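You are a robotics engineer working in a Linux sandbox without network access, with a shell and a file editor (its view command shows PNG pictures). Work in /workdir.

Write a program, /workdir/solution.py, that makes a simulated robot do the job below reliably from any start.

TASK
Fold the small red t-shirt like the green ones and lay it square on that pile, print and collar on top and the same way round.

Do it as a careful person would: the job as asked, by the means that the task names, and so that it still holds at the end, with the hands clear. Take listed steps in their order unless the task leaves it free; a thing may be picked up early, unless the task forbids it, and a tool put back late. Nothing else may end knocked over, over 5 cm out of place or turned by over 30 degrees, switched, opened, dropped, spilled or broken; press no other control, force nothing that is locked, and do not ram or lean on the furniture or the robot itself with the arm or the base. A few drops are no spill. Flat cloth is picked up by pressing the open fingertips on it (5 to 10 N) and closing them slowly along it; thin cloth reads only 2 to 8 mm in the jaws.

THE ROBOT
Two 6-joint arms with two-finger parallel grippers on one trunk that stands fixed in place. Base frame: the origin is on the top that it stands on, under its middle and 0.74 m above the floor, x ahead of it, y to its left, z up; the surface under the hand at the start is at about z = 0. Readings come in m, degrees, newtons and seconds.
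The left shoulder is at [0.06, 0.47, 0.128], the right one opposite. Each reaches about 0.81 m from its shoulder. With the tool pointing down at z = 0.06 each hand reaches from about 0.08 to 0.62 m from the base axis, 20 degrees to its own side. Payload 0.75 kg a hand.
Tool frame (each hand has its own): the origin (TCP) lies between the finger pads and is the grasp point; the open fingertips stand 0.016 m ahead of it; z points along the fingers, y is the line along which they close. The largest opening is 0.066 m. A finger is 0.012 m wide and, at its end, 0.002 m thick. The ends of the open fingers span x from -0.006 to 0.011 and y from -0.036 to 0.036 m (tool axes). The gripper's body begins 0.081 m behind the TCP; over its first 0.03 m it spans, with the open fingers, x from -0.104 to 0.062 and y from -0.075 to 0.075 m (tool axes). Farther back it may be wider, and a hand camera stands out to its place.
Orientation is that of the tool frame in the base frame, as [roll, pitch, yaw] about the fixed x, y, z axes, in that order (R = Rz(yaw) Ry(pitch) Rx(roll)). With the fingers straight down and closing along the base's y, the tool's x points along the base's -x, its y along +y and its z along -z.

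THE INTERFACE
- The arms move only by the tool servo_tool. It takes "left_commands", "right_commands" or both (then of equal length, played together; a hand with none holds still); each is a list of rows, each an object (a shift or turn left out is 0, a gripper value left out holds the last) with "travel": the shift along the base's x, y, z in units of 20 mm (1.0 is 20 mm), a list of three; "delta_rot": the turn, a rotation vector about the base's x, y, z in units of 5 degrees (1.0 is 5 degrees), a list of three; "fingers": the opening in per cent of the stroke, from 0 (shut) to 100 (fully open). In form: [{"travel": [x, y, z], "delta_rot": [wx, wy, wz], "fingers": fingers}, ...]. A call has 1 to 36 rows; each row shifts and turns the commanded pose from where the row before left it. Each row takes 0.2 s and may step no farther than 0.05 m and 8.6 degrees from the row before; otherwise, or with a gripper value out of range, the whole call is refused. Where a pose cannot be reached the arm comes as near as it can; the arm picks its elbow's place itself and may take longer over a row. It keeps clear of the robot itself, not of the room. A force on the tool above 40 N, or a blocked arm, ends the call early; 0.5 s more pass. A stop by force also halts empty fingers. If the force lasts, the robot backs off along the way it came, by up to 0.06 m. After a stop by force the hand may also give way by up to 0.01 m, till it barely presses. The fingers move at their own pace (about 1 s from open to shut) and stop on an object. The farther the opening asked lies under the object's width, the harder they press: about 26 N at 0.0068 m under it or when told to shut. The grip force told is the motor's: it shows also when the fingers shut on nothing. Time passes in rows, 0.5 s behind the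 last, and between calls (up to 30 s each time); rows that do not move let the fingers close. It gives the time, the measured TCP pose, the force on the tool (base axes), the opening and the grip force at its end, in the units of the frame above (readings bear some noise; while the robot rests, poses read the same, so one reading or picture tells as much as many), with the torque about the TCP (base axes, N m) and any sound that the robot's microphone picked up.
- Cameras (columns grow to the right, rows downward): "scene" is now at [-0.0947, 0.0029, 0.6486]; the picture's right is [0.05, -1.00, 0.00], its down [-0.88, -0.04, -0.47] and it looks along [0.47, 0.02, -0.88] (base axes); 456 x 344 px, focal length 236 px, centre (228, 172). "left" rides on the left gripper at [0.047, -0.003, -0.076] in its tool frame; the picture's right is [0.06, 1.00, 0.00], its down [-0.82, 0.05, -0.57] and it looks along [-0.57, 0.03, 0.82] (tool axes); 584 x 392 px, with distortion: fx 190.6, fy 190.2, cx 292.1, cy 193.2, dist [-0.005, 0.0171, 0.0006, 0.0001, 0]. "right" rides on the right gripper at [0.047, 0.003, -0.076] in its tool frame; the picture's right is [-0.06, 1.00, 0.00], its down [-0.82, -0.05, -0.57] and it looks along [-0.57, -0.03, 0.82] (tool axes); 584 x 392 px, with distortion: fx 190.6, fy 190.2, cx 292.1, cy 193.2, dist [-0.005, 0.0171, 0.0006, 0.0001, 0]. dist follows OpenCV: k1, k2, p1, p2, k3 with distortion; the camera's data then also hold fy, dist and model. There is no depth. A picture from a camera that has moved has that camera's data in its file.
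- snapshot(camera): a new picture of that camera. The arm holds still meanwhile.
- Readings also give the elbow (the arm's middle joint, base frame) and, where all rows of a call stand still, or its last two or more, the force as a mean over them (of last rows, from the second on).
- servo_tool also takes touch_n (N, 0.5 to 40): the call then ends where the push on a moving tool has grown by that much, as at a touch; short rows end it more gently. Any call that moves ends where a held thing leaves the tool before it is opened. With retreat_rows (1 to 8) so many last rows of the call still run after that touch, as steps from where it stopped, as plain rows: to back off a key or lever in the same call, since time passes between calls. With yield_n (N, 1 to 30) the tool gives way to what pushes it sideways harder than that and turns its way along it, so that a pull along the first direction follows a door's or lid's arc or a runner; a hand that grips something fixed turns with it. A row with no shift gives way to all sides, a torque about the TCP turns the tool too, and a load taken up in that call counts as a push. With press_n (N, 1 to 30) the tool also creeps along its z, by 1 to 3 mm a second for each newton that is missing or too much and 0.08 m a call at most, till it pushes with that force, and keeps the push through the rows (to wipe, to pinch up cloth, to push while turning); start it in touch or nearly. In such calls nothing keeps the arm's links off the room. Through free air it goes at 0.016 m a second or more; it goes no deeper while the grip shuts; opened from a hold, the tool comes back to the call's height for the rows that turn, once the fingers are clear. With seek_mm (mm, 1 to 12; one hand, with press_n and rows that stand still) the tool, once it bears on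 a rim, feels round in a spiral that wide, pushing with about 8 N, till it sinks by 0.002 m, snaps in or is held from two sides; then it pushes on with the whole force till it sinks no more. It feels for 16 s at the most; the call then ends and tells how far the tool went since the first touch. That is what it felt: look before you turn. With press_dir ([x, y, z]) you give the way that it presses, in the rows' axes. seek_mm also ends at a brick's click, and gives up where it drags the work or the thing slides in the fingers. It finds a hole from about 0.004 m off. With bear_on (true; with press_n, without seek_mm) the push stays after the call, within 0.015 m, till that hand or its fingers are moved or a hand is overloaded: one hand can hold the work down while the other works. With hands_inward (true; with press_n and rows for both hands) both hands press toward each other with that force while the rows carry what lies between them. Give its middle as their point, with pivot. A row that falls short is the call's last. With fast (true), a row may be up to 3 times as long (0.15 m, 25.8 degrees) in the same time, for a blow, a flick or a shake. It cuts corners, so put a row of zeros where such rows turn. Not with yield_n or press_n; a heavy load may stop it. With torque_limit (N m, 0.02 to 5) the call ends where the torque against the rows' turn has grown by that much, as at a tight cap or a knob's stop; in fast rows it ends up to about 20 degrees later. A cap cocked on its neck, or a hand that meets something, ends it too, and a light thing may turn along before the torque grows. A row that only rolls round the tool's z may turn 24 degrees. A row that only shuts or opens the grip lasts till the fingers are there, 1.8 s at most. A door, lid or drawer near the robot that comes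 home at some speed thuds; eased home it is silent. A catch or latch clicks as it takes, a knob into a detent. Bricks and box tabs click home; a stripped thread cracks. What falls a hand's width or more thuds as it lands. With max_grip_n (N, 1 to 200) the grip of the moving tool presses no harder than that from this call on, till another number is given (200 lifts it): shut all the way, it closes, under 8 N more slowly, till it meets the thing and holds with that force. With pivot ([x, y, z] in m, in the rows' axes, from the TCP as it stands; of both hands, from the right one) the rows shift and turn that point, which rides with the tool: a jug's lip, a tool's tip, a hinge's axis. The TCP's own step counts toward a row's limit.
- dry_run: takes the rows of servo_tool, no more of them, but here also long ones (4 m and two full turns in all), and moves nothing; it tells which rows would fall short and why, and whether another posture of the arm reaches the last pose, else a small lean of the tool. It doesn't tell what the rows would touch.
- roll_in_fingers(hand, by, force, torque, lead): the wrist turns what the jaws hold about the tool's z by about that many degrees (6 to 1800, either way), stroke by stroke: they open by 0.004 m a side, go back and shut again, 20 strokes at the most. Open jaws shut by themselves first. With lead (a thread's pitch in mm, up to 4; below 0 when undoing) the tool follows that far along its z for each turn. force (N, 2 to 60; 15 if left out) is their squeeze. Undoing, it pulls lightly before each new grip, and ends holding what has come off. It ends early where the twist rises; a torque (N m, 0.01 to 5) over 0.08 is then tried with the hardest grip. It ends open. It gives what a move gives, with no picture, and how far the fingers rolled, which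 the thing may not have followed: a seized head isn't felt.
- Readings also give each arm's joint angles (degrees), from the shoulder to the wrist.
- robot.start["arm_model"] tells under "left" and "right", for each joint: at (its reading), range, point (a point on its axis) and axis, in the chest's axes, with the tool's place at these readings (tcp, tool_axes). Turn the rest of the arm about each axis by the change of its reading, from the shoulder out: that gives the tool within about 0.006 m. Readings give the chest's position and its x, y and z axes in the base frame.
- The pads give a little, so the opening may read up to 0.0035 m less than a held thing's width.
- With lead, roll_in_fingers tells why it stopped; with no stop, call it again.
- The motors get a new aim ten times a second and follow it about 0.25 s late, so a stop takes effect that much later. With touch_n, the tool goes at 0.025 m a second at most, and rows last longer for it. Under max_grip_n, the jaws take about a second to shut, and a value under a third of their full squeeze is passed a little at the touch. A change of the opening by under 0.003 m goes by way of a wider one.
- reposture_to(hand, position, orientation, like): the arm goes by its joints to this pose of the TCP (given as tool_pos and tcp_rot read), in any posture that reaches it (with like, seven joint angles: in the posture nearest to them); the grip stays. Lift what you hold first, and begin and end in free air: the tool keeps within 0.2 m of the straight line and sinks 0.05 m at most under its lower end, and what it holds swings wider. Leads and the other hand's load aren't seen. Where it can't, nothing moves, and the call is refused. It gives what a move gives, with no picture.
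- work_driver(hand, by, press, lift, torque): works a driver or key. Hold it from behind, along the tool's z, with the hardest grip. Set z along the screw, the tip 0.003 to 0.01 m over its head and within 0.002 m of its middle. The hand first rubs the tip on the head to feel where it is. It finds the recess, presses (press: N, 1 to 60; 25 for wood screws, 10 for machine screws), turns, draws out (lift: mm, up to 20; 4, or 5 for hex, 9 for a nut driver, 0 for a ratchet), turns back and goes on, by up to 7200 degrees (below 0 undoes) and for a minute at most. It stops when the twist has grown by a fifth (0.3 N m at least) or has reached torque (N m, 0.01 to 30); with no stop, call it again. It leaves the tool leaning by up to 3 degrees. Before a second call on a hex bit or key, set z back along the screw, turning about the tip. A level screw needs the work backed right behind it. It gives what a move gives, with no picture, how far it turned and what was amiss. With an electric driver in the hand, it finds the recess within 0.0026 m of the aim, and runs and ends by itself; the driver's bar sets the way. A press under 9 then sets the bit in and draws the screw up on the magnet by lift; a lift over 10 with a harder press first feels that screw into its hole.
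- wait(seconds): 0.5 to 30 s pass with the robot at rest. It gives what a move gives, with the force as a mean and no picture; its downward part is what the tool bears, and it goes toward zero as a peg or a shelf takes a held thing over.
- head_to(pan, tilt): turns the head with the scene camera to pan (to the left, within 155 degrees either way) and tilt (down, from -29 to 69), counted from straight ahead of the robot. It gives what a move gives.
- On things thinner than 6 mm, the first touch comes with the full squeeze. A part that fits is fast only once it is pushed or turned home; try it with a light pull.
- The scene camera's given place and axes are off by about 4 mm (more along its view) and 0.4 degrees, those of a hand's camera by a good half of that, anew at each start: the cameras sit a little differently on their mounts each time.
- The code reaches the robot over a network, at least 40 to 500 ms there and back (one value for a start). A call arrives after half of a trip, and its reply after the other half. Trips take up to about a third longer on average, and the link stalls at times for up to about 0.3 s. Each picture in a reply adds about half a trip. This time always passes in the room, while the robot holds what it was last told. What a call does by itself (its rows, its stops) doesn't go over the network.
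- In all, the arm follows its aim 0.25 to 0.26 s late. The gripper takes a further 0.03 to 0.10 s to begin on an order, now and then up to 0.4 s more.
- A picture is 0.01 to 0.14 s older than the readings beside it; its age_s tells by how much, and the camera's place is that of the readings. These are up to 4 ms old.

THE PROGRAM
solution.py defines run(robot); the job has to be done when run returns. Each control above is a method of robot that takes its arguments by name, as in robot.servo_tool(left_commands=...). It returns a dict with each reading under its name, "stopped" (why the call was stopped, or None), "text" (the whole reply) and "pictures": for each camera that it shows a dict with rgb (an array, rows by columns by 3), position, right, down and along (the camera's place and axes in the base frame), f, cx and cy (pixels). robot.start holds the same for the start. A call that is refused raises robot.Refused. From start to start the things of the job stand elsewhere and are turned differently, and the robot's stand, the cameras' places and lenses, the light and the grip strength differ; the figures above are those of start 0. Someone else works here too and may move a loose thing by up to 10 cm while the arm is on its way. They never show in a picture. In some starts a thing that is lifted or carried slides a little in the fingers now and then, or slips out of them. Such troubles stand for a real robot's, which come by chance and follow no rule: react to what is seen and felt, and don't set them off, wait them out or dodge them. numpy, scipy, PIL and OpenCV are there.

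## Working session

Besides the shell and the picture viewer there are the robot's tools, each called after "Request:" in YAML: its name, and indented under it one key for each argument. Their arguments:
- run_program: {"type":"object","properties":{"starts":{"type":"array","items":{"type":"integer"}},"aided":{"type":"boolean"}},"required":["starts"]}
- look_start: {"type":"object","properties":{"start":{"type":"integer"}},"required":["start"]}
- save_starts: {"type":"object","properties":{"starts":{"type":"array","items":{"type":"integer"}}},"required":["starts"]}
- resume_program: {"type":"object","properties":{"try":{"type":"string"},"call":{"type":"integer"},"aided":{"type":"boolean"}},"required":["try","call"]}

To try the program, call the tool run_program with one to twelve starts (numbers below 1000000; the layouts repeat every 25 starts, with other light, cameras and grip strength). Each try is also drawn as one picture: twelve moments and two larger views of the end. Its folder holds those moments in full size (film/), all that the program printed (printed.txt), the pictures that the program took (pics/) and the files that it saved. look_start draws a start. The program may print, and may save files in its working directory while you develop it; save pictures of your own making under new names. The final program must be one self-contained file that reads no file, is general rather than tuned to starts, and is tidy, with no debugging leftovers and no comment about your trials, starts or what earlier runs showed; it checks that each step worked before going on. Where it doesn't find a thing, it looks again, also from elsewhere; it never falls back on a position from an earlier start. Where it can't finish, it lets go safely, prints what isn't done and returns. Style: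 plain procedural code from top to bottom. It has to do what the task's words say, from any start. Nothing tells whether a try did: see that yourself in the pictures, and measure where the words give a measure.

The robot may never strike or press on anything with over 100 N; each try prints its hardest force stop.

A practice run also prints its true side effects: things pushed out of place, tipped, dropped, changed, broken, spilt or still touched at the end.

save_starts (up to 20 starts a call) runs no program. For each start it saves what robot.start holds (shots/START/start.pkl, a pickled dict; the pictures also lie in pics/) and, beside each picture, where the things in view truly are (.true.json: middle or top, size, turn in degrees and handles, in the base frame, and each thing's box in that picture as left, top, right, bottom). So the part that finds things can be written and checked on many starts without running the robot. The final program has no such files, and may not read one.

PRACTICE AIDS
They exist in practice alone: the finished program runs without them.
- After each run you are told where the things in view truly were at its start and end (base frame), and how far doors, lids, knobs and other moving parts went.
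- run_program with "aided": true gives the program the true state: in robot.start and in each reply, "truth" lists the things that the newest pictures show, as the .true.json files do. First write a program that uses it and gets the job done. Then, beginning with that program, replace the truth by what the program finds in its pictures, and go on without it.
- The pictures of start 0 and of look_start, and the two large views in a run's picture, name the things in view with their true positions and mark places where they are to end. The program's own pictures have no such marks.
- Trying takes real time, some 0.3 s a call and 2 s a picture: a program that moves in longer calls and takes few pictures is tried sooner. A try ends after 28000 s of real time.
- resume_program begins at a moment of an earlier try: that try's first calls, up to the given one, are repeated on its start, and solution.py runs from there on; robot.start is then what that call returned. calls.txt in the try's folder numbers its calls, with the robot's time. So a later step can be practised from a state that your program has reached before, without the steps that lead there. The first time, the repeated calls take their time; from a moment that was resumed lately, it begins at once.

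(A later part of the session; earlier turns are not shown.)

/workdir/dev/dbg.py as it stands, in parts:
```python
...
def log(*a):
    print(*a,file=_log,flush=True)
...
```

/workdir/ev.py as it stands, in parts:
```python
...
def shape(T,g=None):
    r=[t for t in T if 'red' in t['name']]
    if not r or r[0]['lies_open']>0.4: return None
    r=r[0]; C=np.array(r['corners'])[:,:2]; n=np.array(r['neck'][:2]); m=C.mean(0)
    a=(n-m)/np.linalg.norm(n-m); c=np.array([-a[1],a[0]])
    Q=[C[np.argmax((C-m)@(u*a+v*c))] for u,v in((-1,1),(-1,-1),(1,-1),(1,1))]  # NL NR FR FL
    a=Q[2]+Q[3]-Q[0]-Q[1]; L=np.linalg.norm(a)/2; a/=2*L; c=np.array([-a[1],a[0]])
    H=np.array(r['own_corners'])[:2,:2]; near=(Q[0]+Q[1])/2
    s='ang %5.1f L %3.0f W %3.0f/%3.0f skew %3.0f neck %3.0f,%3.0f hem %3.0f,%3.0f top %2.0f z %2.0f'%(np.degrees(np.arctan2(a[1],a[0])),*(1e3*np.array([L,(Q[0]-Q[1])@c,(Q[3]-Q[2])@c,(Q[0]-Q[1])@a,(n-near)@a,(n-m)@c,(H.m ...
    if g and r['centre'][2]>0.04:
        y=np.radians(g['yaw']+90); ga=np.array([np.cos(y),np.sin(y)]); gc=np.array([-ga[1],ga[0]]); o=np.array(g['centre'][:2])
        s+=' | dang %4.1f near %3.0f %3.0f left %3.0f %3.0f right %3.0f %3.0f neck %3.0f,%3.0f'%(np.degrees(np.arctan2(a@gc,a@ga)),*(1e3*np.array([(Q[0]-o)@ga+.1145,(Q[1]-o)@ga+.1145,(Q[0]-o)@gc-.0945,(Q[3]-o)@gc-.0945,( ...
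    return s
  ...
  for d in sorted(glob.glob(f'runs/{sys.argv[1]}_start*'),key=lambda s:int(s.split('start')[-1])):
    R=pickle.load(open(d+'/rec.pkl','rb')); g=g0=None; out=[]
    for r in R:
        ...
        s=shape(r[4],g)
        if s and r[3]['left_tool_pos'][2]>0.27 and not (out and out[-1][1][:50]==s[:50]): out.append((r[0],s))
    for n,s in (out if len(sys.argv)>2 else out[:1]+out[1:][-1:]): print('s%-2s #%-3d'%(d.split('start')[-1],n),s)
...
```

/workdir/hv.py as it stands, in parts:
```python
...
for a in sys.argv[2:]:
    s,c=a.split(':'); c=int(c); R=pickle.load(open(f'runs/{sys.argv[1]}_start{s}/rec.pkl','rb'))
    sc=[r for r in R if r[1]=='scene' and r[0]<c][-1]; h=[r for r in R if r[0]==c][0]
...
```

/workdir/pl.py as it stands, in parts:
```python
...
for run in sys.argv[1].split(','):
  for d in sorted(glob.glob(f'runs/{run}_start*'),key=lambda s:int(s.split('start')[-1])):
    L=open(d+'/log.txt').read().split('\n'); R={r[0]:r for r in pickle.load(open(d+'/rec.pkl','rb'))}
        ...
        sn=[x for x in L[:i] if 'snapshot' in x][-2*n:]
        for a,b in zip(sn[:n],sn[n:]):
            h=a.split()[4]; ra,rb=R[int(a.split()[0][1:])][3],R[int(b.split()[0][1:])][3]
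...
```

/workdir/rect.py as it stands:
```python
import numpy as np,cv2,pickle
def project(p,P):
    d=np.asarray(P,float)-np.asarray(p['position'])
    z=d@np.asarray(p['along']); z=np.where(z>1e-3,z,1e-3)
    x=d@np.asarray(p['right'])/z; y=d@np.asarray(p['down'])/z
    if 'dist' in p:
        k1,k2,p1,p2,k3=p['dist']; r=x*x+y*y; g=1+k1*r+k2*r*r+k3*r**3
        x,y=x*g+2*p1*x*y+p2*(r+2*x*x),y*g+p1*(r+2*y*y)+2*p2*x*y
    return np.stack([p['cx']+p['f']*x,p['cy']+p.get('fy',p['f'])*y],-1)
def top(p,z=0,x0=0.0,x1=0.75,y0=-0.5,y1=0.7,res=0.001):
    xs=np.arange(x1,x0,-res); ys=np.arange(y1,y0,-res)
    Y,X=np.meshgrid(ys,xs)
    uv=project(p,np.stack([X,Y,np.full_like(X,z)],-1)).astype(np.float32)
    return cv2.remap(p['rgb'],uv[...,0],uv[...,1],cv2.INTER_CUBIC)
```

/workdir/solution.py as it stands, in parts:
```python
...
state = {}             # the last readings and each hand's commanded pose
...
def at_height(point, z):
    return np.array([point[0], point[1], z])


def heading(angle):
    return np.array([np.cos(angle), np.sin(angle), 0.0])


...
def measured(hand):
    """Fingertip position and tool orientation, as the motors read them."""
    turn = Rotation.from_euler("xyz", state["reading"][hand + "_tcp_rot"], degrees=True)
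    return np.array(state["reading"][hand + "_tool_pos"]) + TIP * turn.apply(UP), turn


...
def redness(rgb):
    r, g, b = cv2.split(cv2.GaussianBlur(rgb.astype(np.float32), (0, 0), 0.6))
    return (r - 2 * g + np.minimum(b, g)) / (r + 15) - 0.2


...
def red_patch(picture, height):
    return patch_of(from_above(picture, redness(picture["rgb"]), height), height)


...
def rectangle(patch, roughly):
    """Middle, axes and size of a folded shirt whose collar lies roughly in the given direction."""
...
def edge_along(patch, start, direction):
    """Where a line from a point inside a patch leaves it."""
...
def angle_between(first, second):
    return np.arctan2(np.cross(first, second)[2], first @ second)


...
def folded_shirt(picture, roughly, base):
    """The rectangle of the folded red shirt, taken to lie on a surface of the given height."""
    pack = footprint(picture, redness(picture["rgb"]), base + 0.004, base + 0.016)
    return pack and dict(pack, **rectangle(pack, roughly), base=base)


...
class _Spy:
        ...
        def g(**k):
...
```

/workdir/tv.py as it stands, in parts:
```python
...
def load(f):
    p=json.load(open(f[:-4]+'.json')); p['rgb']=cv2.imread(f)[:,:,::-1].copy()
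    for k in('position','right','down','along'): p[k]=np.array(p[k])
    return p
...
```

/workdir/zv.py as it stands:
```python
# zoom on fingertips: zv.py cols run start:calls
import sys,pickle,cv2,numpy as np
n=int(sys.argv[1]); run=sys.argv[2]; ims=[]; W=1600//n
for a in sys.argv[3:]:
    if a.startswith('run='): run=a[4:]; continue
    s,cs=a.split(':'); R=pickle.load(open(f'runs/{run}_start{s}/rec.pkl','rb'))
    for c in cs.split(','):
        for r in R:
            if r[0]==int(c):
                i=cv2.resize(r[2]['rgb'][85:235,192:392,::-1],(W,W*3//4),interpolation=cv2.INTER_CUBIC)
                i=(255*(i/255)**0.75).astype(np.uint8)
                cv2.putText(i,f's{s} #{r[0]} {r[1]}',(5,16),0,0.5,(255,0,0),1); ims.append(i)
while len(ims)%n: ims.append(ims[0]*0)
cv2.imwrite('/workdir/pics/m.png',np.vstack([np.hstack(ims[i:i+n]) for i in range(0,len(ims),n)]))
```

View /workdir/pics/m.png

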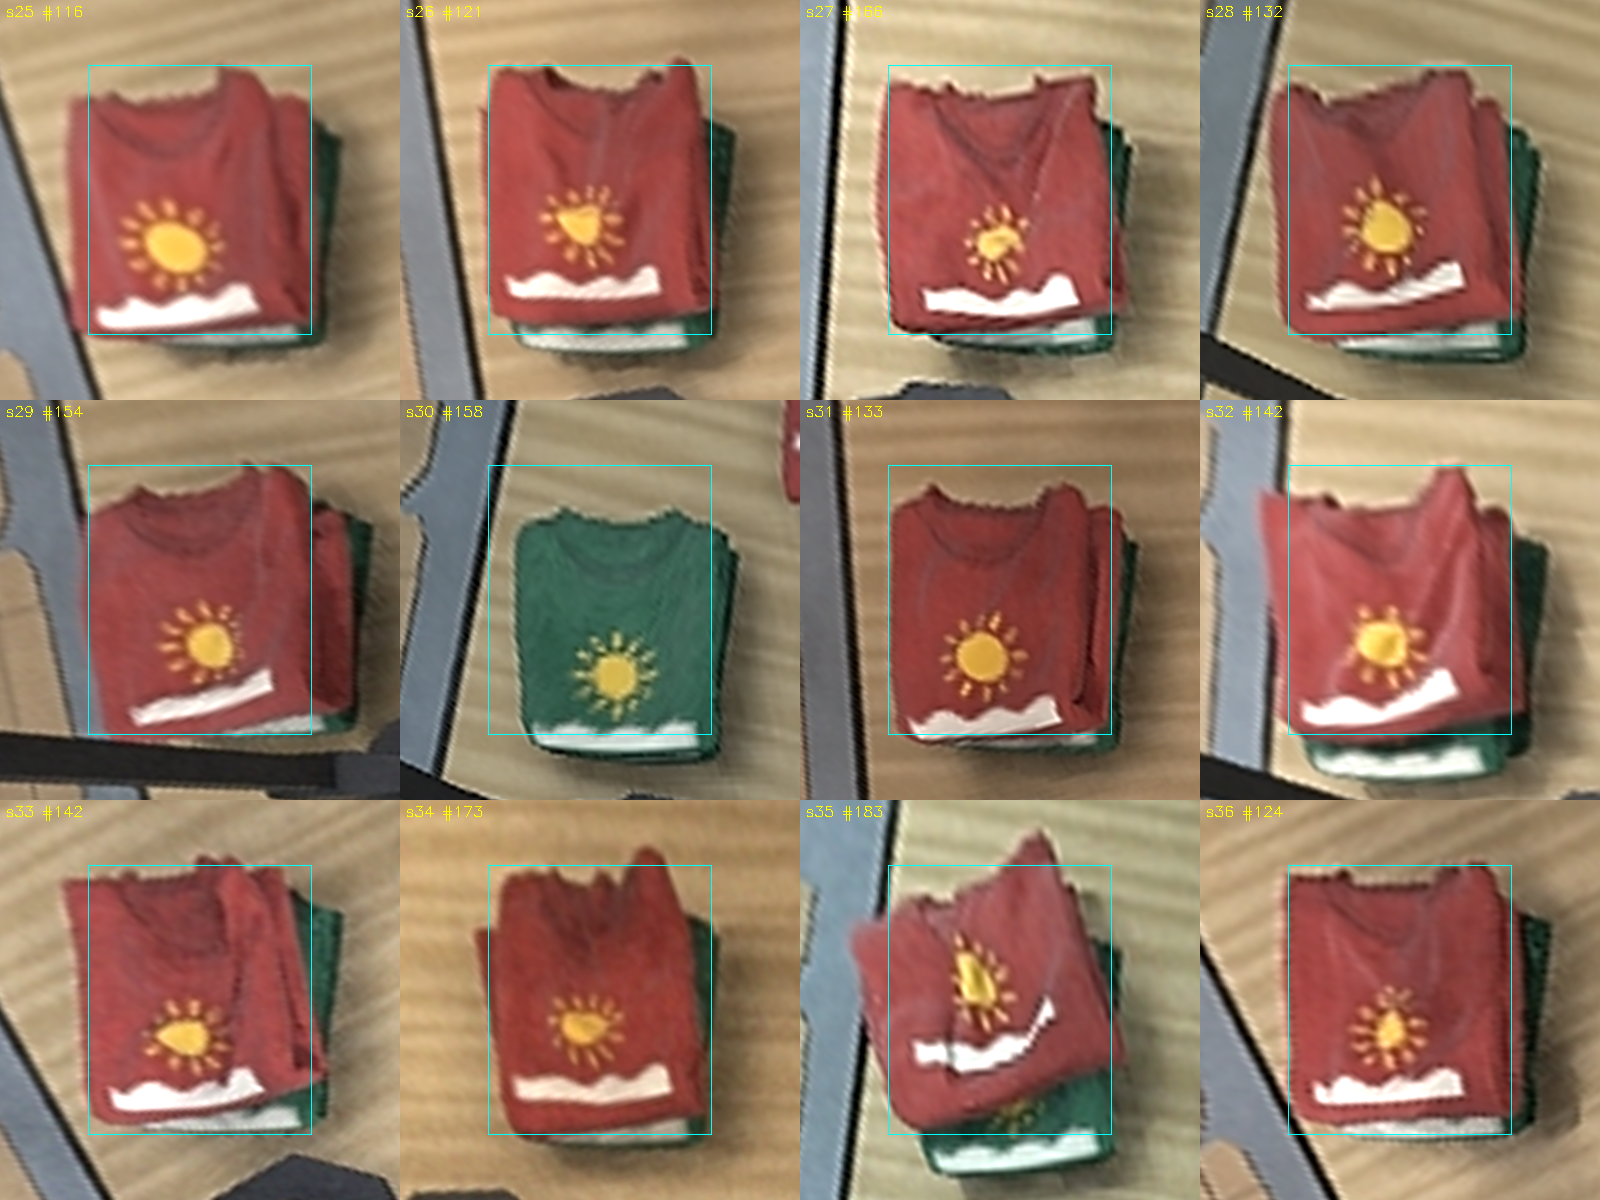

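```bash
cd /workdir && cat > ec.py <<'E'
# ec.py RUN idx,idx [starts]: scene call numbers around the last end fold (negative indices)
import sys,glob
o=[]
for d in sorted(glob.glob(f'runs/{sys.argv[1]}_start*'),key=lambda s:int(s.split('start')[-1])):
    s=d.split('start')[-1]
    if len(sys.argv)>3 and s not in sys.argv[3:]: continue
    L=open(d+'/log.txt').read().split('\n'); ii=[i for i,l in enumerate(L) if l.startswith('STRIP')]
    if len(ii)<2: continue
    cs=[l.split()[0][1:] for l in L[ii[-2]-1:ii[-1]] if 'snapshot' in l and 'scene' in l]
    o.append(s+':'+','.join(cs[int(i)] for i in sys.argv[2].split(',')))
print(*o)
E
python3 rv.py 6 014 box=0.34,0.64,-0.15,0.15,0.02 $(python3 ec.py 014 -2,-1); for s in $(seq 25 36); do echo $s $(grep "^sway" runs/014_start$s/log.txt | tail -1) $(grep "^gap\|^off" runs/014_start$s/log.txt| tr -s ' '); done; grep "corner_error" runs/014_start30/log.txt | head -3;  grep "^PACK" runs/014_start30/log.txt | head -4
```

```text
25 sway [1. 1. 0. 1. 1.] [168 168 169 170 170] gap 0.032 0.004 -0.5 gap 0.01 0.005 -1.6 off [-0.003 -0.006 -0.007] 0.007
26 sway [2. 2. 2. 2. 2.] [163 164 165 166 168] gap 0.016 0.009 -4.0 gap 0.006 0.009 -6.3 off [-0.006 -0.007 -0.11 ] 0.016 off [-0.002 -0.003 -0.081] 0.01
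27 sway [-4. -3. -2. -2. -2.] [195 193 192 191 191] gap 0.031 0.021 -14.1 gap 0.01 0.022 -14.1 off [-0.013 -0.016 -0.235] 0.035 off [-0.006 -0.011 -0.162] 0.023 off [-0.006 -0.007 -0.131] 0.017
28 sway [ 0. -0. -0. -0. -0.] [161 164 166 168 170] gap 0.023 0.008 -4.9 gap 0.009 0.01 -5.9 off [-0.002 -0.009 -0.111] 0.017 off [-0.003 -0.009 -0.107] 0.016 off [-0.003 -0.008 -0.107] 0.016
29 sway [ 5. 2. -1. -3. -4.] [184 183 183 181 181] gap 0.039 0.01 -10.8 gap 0.02 0.015 -10.3 off [-0.014 -0.005 -0.101] 0.02 off [-0.003 -0.005 -0.108] 0.014 off [ 0. -0.003 -0.116] 0.012
30 sway [ 1. 0. -1. -0. 1.] [158 157 157 158 160]
31 sway [2. 1. 1. 0. 1.] [163 162 162 163 165] gap 0.041 -0.004 0.8 gap 0.017 0.0 0.8 off [ 0. -0.002 0.018] 0.004
32 sway [9. 8. 7. 5. 4.] [169 169 170 171 171] gap 0.027 0.003 -7.4 gap 0.012 0.009 -6.7 off [-0.004 -0.01 -0.099] 0.017 off [-0.004 -0.009 -0.117] 0.018 off [-0.003 -0.007 -0.117] 0.017
33 sway [-1. -1. -1. -0. 0.] [162 164 165 166 167] gap 0.035 0.013 -6.7 gap 0.011 0.017 -10.6 off [-0.014 -0.007 -0.196] 0.029 off [-0.012 -0.005 -0.189] 0.026 off [-0.011 -0.003 -0.171] 0.022
34 sway [-1. -0. -1. -2. -1.] [160 162 163 163 164] gap 0.028 0.017 -7.1 gap 0.01 0.018 -8.4 off [-0.008 -0.01 -0.215] 0.028 off [-0.01 -0.01 -0.194] 0.026 off [-0.006 -0.006 -0.121] 0.016
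35 sway [1. 3. 4. 4. 5.] [169 171 172 172 174] gap 0.026 0.019 -16.9 gap 0.015 0.025 -17.6 off [-0.011 -0.024 -0.333] 0.049 off [-0.013 -0.023 -0.289] 0.044 off [-0.014 -0.022 -0.278] 0.042
36 sway [-3. -1. -1. -1. -1.] [163 166 170 170 172] gap 0.034 0.004 -5.7 gap 0.014 0.008 -7.8 off [-0.011 -0.007 -0.066] 0.016 off [-0.004 -0.004 -0.031] 0.008
corner_error [-52.8  11.3   0. ]
corner_error [-53.   11.4   0. ]
corner_error [-52.3  12.    0. ]
PACK [0.516 0.01 ] ang 0.6 {'length': 0.232, 'width': 0.175, 'base': 0.0}
PACK [0.581 0.36 ] ang 9.4 {'length': 0.226, 'width': 0.176, 'base': 0.0}
PACK [0.581 0.36 ] ang 9.2 {'length': 0.226, 'width': 0.175, 'base': 0.0}
PACK [0.581 0.36 ] ang 9.3 {'length': 0.226, 'width': 0.175, 'base': 0.0}
```

View /workdir/pics/m.png

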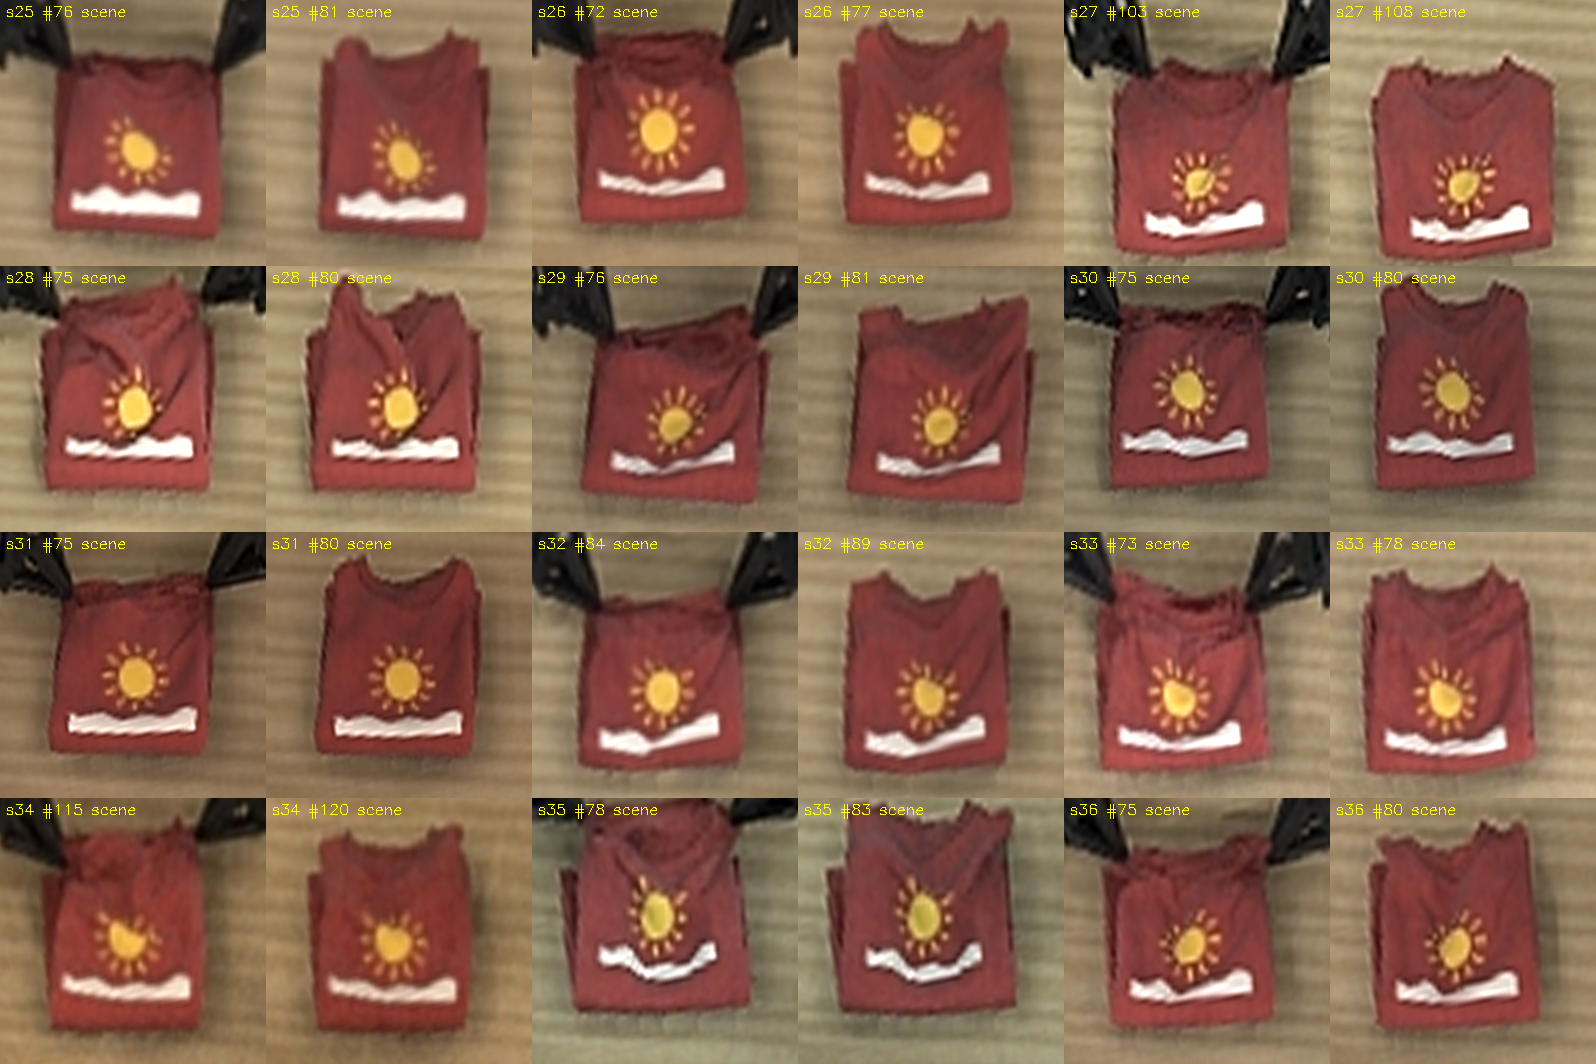

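```bash
cd /workdir && cat > el.py <<'E'
import sys,re,glob,pickle,numpy as np,cv2,os
from ev import shape
os.chdir('/tmp'); sys.path.insert(0,'/workdir')
import solution as S
from solution import *
os.chdir('/workdir'); S.log=lambda *a:None
def red(r): return [t for t in r[4] if 'red' in t['name']][0]
for run in sys.argv[1:]:
 for d in sorted(glob.glob(f'runs/{run}_start*'),key=lambda s:int(s.split('start')[-1])):
    L=open(d+'/log.txt').read().split('\n'); R={r[0]:r for r in pickle.load(open(d+'/rec.pkl','rb'))}
    ii=[i for i,l in enumerate(L) if l.startswith('held')]
    if not ii: continue
    sc=lambda B:[int(l.split()[0][1:]) for l in B if 'snapshot' in l and 'scene' in l]
    k0=sc(L[:ii[-1]])[-1]; g=[t for t in R[k0][4] if 'green' in t['name'] and t['centre'][2]>0.025][0]; ga=heading(np.radians(g['yaw']+90))
    ks=[]
    for k in sc(L[ii[-1]:]):
        ks.append(k)
        if R[k][3]['left_tool_pos'][2]>0.27: break
    tips=[]
    for k in ks[:-1]: state['reading']=R[k][3]; tips.append(measured('left')[0])
    h=[float(x) for x in re.findall(r'-?\d+\.\d+',L[ii[-1]])[:2]]
    p0=folded_shirt(R[k0][2],ga,0); p=folded_shirt(R[ks[-1]][2],ga,0.042)
    ax=lambda k:at_height(np.array(red(R[k])['own_corners'])[:2].mean(0)/2+np.array(red(R[k])['neck'])/2-red(R[k])['centre'],0)
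    a0=np.degrees(angle_between(ga,p0['along'])); dirn=np.degrees(angle_between(ga,at_height(tips[1]-tips[0],0)))
    G=[[t for t in R[k][4] if 'green' in t['name'] and t['centre'][2]>0.025] for k in ks]
    print(run,d.split('start')[-1].ljust(2),'held %3.0f %3.0f (%3.0f) dir %3.0f start %5.1f'%(h[0]*1e3,h[1]*1e3,np.degrees(np.arctan2(h[1],h[0])),dirn,a0),'true',*['%5.1f'%(a0+np.degrees(angle_between(ax(k0),ax(k)))) for k in ks],'seen %5.1f'%np.degrees(angle_between(ga,p['along'])),'z %3.0f'%(tips[0][2]*1e3),'green',[int(1e3*np.linalg.norm(np.subtract(x[0]['centre'],g['centre']))) for x in G if x][-1])
E
python3 el.py 013 014; cat > em.py <<'E'
import sys,re,glob,pickle,numpy as np,cv2,os
os.chdir('/tmp'); sys.path.insert(0,'/workdir')
import solution as S
from solution import *
os.chdir('/workdir'); S.log=lambda *a:None
A=[]
for run in sys.argv[1:]:
 for d in sorted(glob.glob(f'runs/{run}_start*'),key=lambda s:int(s.split('start')[-1])):
    L=open(d+'/log.txt').read().split('\n'); R={r[0]:r for r in pickle.load(open(d+'/rec.pkl','rb'))}
    ii=[i for i,l in enumerate(L) if l.startswith('STRIP')]
    if len(ii)<2: continue
    r=R[int(L[ii[1]-1].split()[0][1:])]; p=red_patch(r[2],0.005); s=rectangle(p,heading(np.pi)); n=[t for t in r[4] if 'red' in t['name']][0]['neck'] if r[4] else s['middle']
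    w=[1e3*(edge_along(p,s['middle']+u*s['along'],s['across'])-edge_along(p,s['middle']+u*s['along'],-s['across']))@s['across'] for u in (-0.19,-0.1,0,0.1,0.17)]
    A.append([1e3*float(re.findall(r"width': ([\d.]+)",[l for l in L if l.startswith('PILE')][0])[0])]+w+[1e3*(n-s['middle'])@s['across']])
A=np.array(A); print(A.T.round().astype(int)); print(A.mean(0).round(1),A.std(0).round(1))
E
python3 -c "
import numpy as np,sys; np.set_printoptions(linewidth=200); sys.argv=['',"'"013","014"'"]; exec(open('em.py').read())"; grep -B2 corner_error runs/014_start30/log.txt | head -3
```

```text
013 0  held -84  73 (139) dir 136 start   0.4 true  -3.6  -4.7  -5.6  -8.2  -8.2  -8.1 seen  -9.2 z  51 green 52
013 1  held -85  81 (137) dir 135 start  -0.4 true  -1.6  -3.5  -6.0  -6.7  -6.1  -6.1 seen  -9.4 z  73 green 0
013 2  held -82  80 (136) dir 137 start  -0.3 true  -1.0  -7.4 -10.6 -11.2  -9.2  -9.2 seen -12.7 z  96 green 0
013 3  held -88  76 (139) dir 139 start   2.8 true  -4.0  -3.1  -7.7  -8.1  -6.8  -6.2 seen  -9.7 z  56 green 1
013 4  held -90  83 (137) dir 136 start   5.2 true  -1.0   0.1  -4.6  -4.9  -4.9  -4.4 seen -10.6 z  69 green 12
013 5  held -77  65 (140) dir 139 start  -2.8 true  -7.9  -5.6  -8.6  -8.1  -7.5  -7.7 seen  -7.6 z  90 green 0
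013 6  held -84  77 (137) dir 142 start  -1.4 true -10.0  -2.2  -4.3  -6.0  -6.2  -5.7 seen  -6.6 z  54 green 13
013 7  held -81  76 (137) dir 140 start  -3.4 true -10.3  -2.1  -3.8  -2.6  -2.9  -3.2 seen  -3.0 z  71 green 0
013 9  held -87  73 (140) dir 144 start  -0.4 true -12.3  -1.8  -1.7  -2.4  -2.7  -2.7 seen  -3.7 z  51 green 32
013 10 held -84  76 (138) dir 142 start   0.9 true -19.5  -3.2  -1.8  -3.0  -2.0  -1.4 seen  -3.1 z  61 green 12
013 11 held -85  80 (137) dir 140 start   1.5 true  -3.2  -0.7  -0.4  -0.9   0.0   0.1 seen  -1.3 z  87 green 4
014 25 held -87  76 (139) dir 149 start   2.9 true -10.9   3.2   3.7   5.5 seen  -0.0 z  88 green 2
014 26 held -90  72 (141) dir 147 start   1.2 true  -9.3   6.3   7.2   7.8 seen   5.2 z  95 green 19
014 27 held -82  77 (137) dir 149 start  -2.2 true  -9.6  10.1  11.3  15.0 seen  12.5 z  95 green 1
014 28 held -93  80 (139) dir 149 start  -0.6 true  -9.4   0.8   0.6   3.2 seen   5.6 z 109 green 1
014 29 held -92  84 (138) dir 148 start   0.5 true  -0.5  13.1  11.7  12.7 seen   5.1 z 113 green 1
014 31 held -94  75 (141) dir 149 start  -2.5 true -19.2  -1.5  -2.0  -1.5 seen  -2.3 z  94 green 2
014 32 held -92  78 (140) dir 147 start   2.2 true  -5.0   7.5   6.0   6.1 seen   4.7 z  95 green 31
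014 33 held -93  81 (139) dir 147 start   2.7 true  -9.4  10.0  11.1  12.7 seen  10.1 z  94 green 2
014 34 held -88  72 (141) dir 150 start   0.7 true -10.7   7.3   8.5  12.2 seen  12.0 z 107 green 4
014 35 held -93  86 (137) dir 160 start  -8.7 true -34.1  18.6  18.2  19.4 seen  18.9 z 102 green 22
014 36 held -92  78 (140) dir 148 start   6.5 true -11.2   4.8   4.7   4.3 seen   2.5 z 105 green 9
[[176 179 175 179 182 175 174 177 186 173 177 180 181 178 180 184 179 182 174 182 182 176 188 179]
 [178 183 182 179 179 165 175 173 194 168 182 183 191 183 180 179 176 171 177 183 187 169 199 183]
 [179 188 187 177 186 169 177 175 195 173 184 184 187 184 188 177 185 173 177 185 187 170 203 184]
 [171 183 185 171 189 167 173 171 192 171 180 181 179 180 187 173 188 171 173 179 179 168 201 180]
 [171 185 187 173 192 169 175 172 195 171 178 181 175 179 191 171 194 171 171 181 181 170 201 182]
 [169 186 185 173 190 167 173 169 195 170 172 181 171 177 194 171 192 171 173 184 177 167 197 181]
 [ -2   7  -3   2   2   9   8  -1  12   4  -8   2   4  -6  -2   3   0   5   8   6   0   2  -7  -4]]
[179.1 180.  182.2 178.8 179.8 178.5   1.6] [3.8 7.8 7.7 8.3 9.1 9.4 5.1]
#95 servo_tool t=191.6 real=1647 | l n=10 tip [461 424  48] lag [-1  0 -1] F [-0.1, -0.3, 1.3] w 43.8
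#96 snapshot t=None real=1649 left
corner_error [-52.8  11.3   0. ]
```

```bash
cd /workdir && cat > hm.py <<'E'
# hm.py RUN start:call ... : hand picture with the contour of the red mask
import sys,pickle,numpy as np,cv2,os
os.chdir('/tmp'); sys.path.insert(0,'/workdir')
from solution import *
os.chdir('/workdir'); ims=[]
for a in sys.argv[2:]:
    s,c=a.split(':'); h=[r for r in pickle.load(open(f'runs/{sys.argv[1]}_start{s}/rec.pkl','rb')) if r[0]==int(c)][0]
    i=h[2]['rgb'][:,:,::-1].copy(); cv2.drawContours(i,cv2.findContours((redness(h[2]['rgb'])>0).astype(np.uint8),1,1)[0],-1,(255,255,0),1)
    cv2.putText(i,a,(35,16),0,0.5,(0,255,255),1); ims.append(i[:,25:558])
while len(ims)%3: ims.append(ims[0]*0)
cv2.imwrite('pics/m.png',np.vstack([np.hstack(ims[i:i+3]) for i in range(0,len(ims),3)]))
E
python3 hm.py 014 30:96; cp pics/m.png pics/m1.png; python3 pl.py 014 0.0 0.22 | grep -v "lean *-\?[0-9] " | sort | cut -c5-170; python3 zv.py 6 014 $(python3 pl.py 014 0.0 0.22 | grep -v "lean *-\?[0-9] " | grep "W [01]\.[0-8]" | sort | awk '{print substr($2,2)":"$3}');  python3 -c "
import cv2,numpy as np
cv2.imwrite('pics/m.png',np.vstack([cv2.imread('pics/m1.png')[:,:1596],cv2.imread('pics/m.png')]))"
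```

```text
Traceback (most recent call last):
  File "/workdir/pl.py", line 14, in <module>
    e=[x for x in L[:i] if x.startswith('hand_error '+h)][-1]; e=[float(v) for v in re.findall(r'-?\d+\.?\d*',e)]
      ~~~~~~~~~~~~~~~~~~~~~~~~~~~~~~~~~~~~~~~~~~~~~~~~~~~^^^^
IndexError: list index out of range
Traceback (most recent call last):
  File "/workdir/pl.py", line 14, in <module>
    e=[x for x in L[:i] if x.startswith('hand_error '+h)][-1]; e=[float(v) for v in re.findall(r'-?\d+\.?\d*',e)]
      ~~~~~~~~~~~~~~~~~~~~~~~~~~~~~~~~~~~~~~~~~~~~~~~~~~~^^^^
IndexError: list index out of range
Traceback (most recent call last):
  File "/workdir/zv.py", line 14, in <module>
    cv2.imwrite('/workdir/pics/m.png',np.vstack([np.hstack(ims[i:i+n]) for i in range(0,len(ims),n)]))
                                      ~~~~~~~~~^^^^^^^^^^^^^^^^^^^^^^^^^^^^^^^^^^^^^^^^^^^^^^^^^^^^^^
ValueError: need at least one array to concatenate
Traceback (most recent call last):
  File "<string>", line 3, in <module>
    cv2.imwrite('pics/m.png',np.vstack([cv2.imread('pics/m1.png')[:,:1596],cv2.imread('pics/m.png')]))
                             ~~~~~~~~~^^^^^^^^^^^^^^^^^^^^^^^^^^^^^^^^^^^^^^^^^^^^^^^^^^^^^^^^^^^^^^^
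ValueError: all the input array dimensions except for the concatenation axis must match exactly, but along dimension 1, the array at index 0 has size 1596 and the array at index 1 has size 1599
```

View /workdir/pics/m.png

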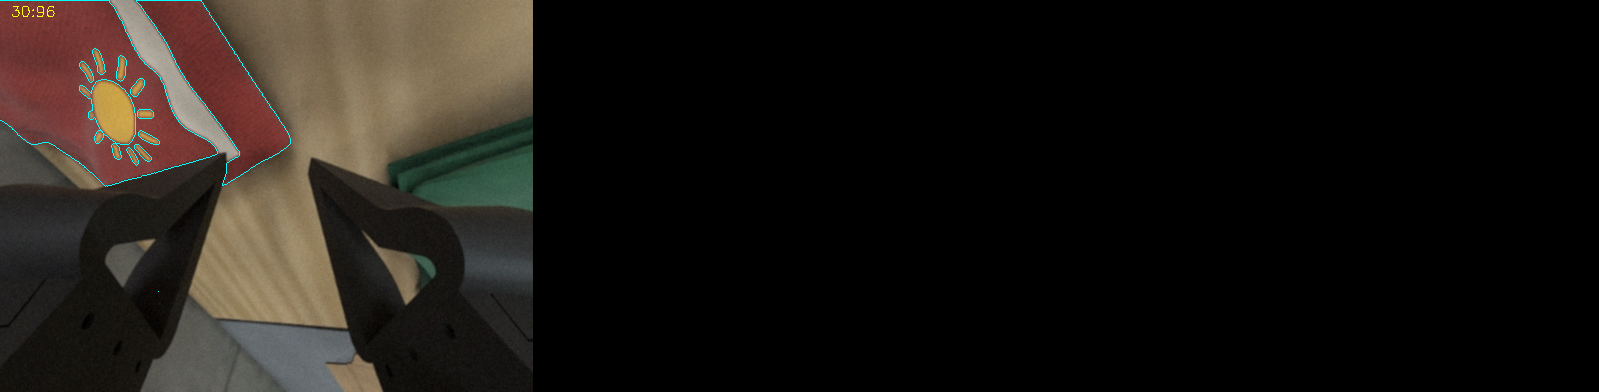

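```bash
cd /workdir && sed -i "s/        for a,b in zip(sn\[:n\],sn\[n:\]):/        if any('scene' in x for x in sn): continue\n&/" pl.py && python3 pl.py 014 0.0 0.22 | sort | cut -c5-170; python3 zv.py 6 014 $(python3 pl.py 014 0.0 0.22 | grep "W [01]\.[0-8]" | sort | awk '{print substr($2,2)":"$3}')
```

```text
s25 67,70 l tip  173   86 lean  21 tilt  7.1  2.6 Fz 11.5  5.5 dz -2.6 W 2.5 of [54, 51]
s25 68,71 r tip  156  -79 lean  22 tilt  7.0  2.6 Fz  9.4  4.3 dz -2.1 W 3.1 of [54, 51]
s26 63,66 l tip  177   83 lean  22 tilt  6.9  2.9 Fz 12.5 10.7 dz  1.0 W 4.0 of [60, 55]
s26 64,67 r tip  183  -73 lean  21 tilt  7.1  3.1 Fz 14.3 10.2 dz -0.1 W 3.6 of [60, 55]
s27 64,67 l tip  153   59 lean  21 tilt  9.0  4.0 Fz 10.2  6.8 dz -1.1 W 0.0 of [53, 48]
s27 65,68 r tip  167  -96 lean  21 tilt  8.9  4.3 Fz 13.7  7.0 dz -1.0 W 6.1 of [53, 48]
s27 79,82 l tip  151   58 lean  21 tilt 12.2  6.8 Fz 19.6  9.0 dz -4.3 W 0.0 of [56, 54]
s27 80,83 r tip  166  -87 lean  20 tilt 11.8  6.9 Fz 15.0 10.2 dz -4.3 W 0.0 of [56, 54]
s27 94,97 l tip  138   61 lean  22 tilt  7.3  2.4 Fz 17.1 10.2 dz -1.8 W 1.7 of [56, 49]
s27 95,98 r tip  149  -94 lean  21 tilt  7.1  2.1 Fz  7.1  7.1 dz -1.6 W 3.1 of [56, 49]
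s28 66,69 l tip  175   87 lean  21 tilt  8.9  4.3 Fz 14.5  8.4 dz -2.6 W 6.2 of [60, 60]
s28 67,70 r tip  168  -76 lean  21 tilt  8.9  3.6 Fz  8.8  3.2 dz -4.7 W 1.8 of [60, 60]
s29 67,70 l tip  176   99 lean  22 tilt  6.8  2.8 Fz 11.6  9.9 dz -1.2 W 2.4 of [49, 50]
s29 68,71 r tip  153  -48 lean  21 tilt  7.2  2.8 Fz 12.1  8.4 dz -0.5 W 6.2 of [49, 50]
s30 66,69 l tip  175   93 lean  22 tilt  6.9  2.8 Fz 15.3  7.4 dz -2.1 W 4.0 of [60, 60]
s30 67,70 r tip  181  -83 lean  21 tilt  6.9  2.7 Fz 12.5  7.9 dz -0.1 W 7.2 of [60, 60]
s31 66,69 l tip  177   88 lean  21 tilt  8.9  4.3 Fz 14.0  7.5 dz -2.2 W 2.8 of [51, 56]
s31 67,70 r tip  166  -70 lean  21 tilt  8.8  4.3 Fz 15.7  9.4 dz -2.9 W 2.2 of [51, 56]
s32 75,78 l tip  177   90 lean  21 tilt  9.0  4.3 Fz 15.5  8.3 dz -1.5 W 3.1 of [59, 58]
s32 76,79 r tip  168  -68 lean  22 tilt  9.0  4.3 Fz 15.7 10.7 dz -1.2 W 8.1 of [59, 58]
s33 64,67 l tip  155   77 lean  21 tilt  7.0  2.8 Fz  7.0  8.5 dz -0.4 W 6.5 of [53, 52]
s33 65,68 r tip  172  -75 lean  22 tilt  7.2  3.3 Fz 17.8  9.7 dz  0.1 W 8.0 of [53, 52]
s34 102,109 l tip  170   74 lean  21 tilt  5.1  1.1 Fz 11.2  8.2 dz -0.5 W 4.8 of [60, 60]
s34 103,110 r tip  163  -84 lean  21 tilt  5.0  0.2 Fz  8.3 13.7 dz -3.3 W 1.8 of [60, 60]
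s34 66,69 l tip  160   80 lean  21 tilt  7.2  2.4 Fz 15.9  5.5 dz -3.4 W 1.8 of [60, 60]
s34 67,70 r tip  164  -85 lean  22 tilt  7.0  1.8 Fz 13.6  9.3 dz -4.7 W 0.0 of [60, 60]
s34 82,89 l tip  158   74 lean  21 tilt 10.1  5.8 Fz 11.3 10.4 dz -4.2 W 3.0 of [60, 60]
s34 83,90 r tip  167  -82 lean  21 tilt  9.9  5.6 Fz 14.5 16.8 dz -4.6 W 0.0 of [60, 60]
s35 69,72 l tip  156   62 lean  21 tilt  9.0  4.3 Fz  7.9  6.7 dz -2.3 W 2.7 of [54, 47]
s35 70,73 r tip  174  -92 lean  21 tilt  8.8  3.9 Fz  9.7  5.5 dz -2.3 W 2.9 of [54, 47]
s36 66,69 l tip  159   67 lean  21 tilt  9.0  4.2 Fz 11.6 11.6 dz -1.6 W 2.4 of [60, 59]
s36 67,70 r tip  177  -90 lean  21 tilt  8.8  3.9 Fz 12.5  4.5 dz -3.0 W 3.3 of [60, 59]
```

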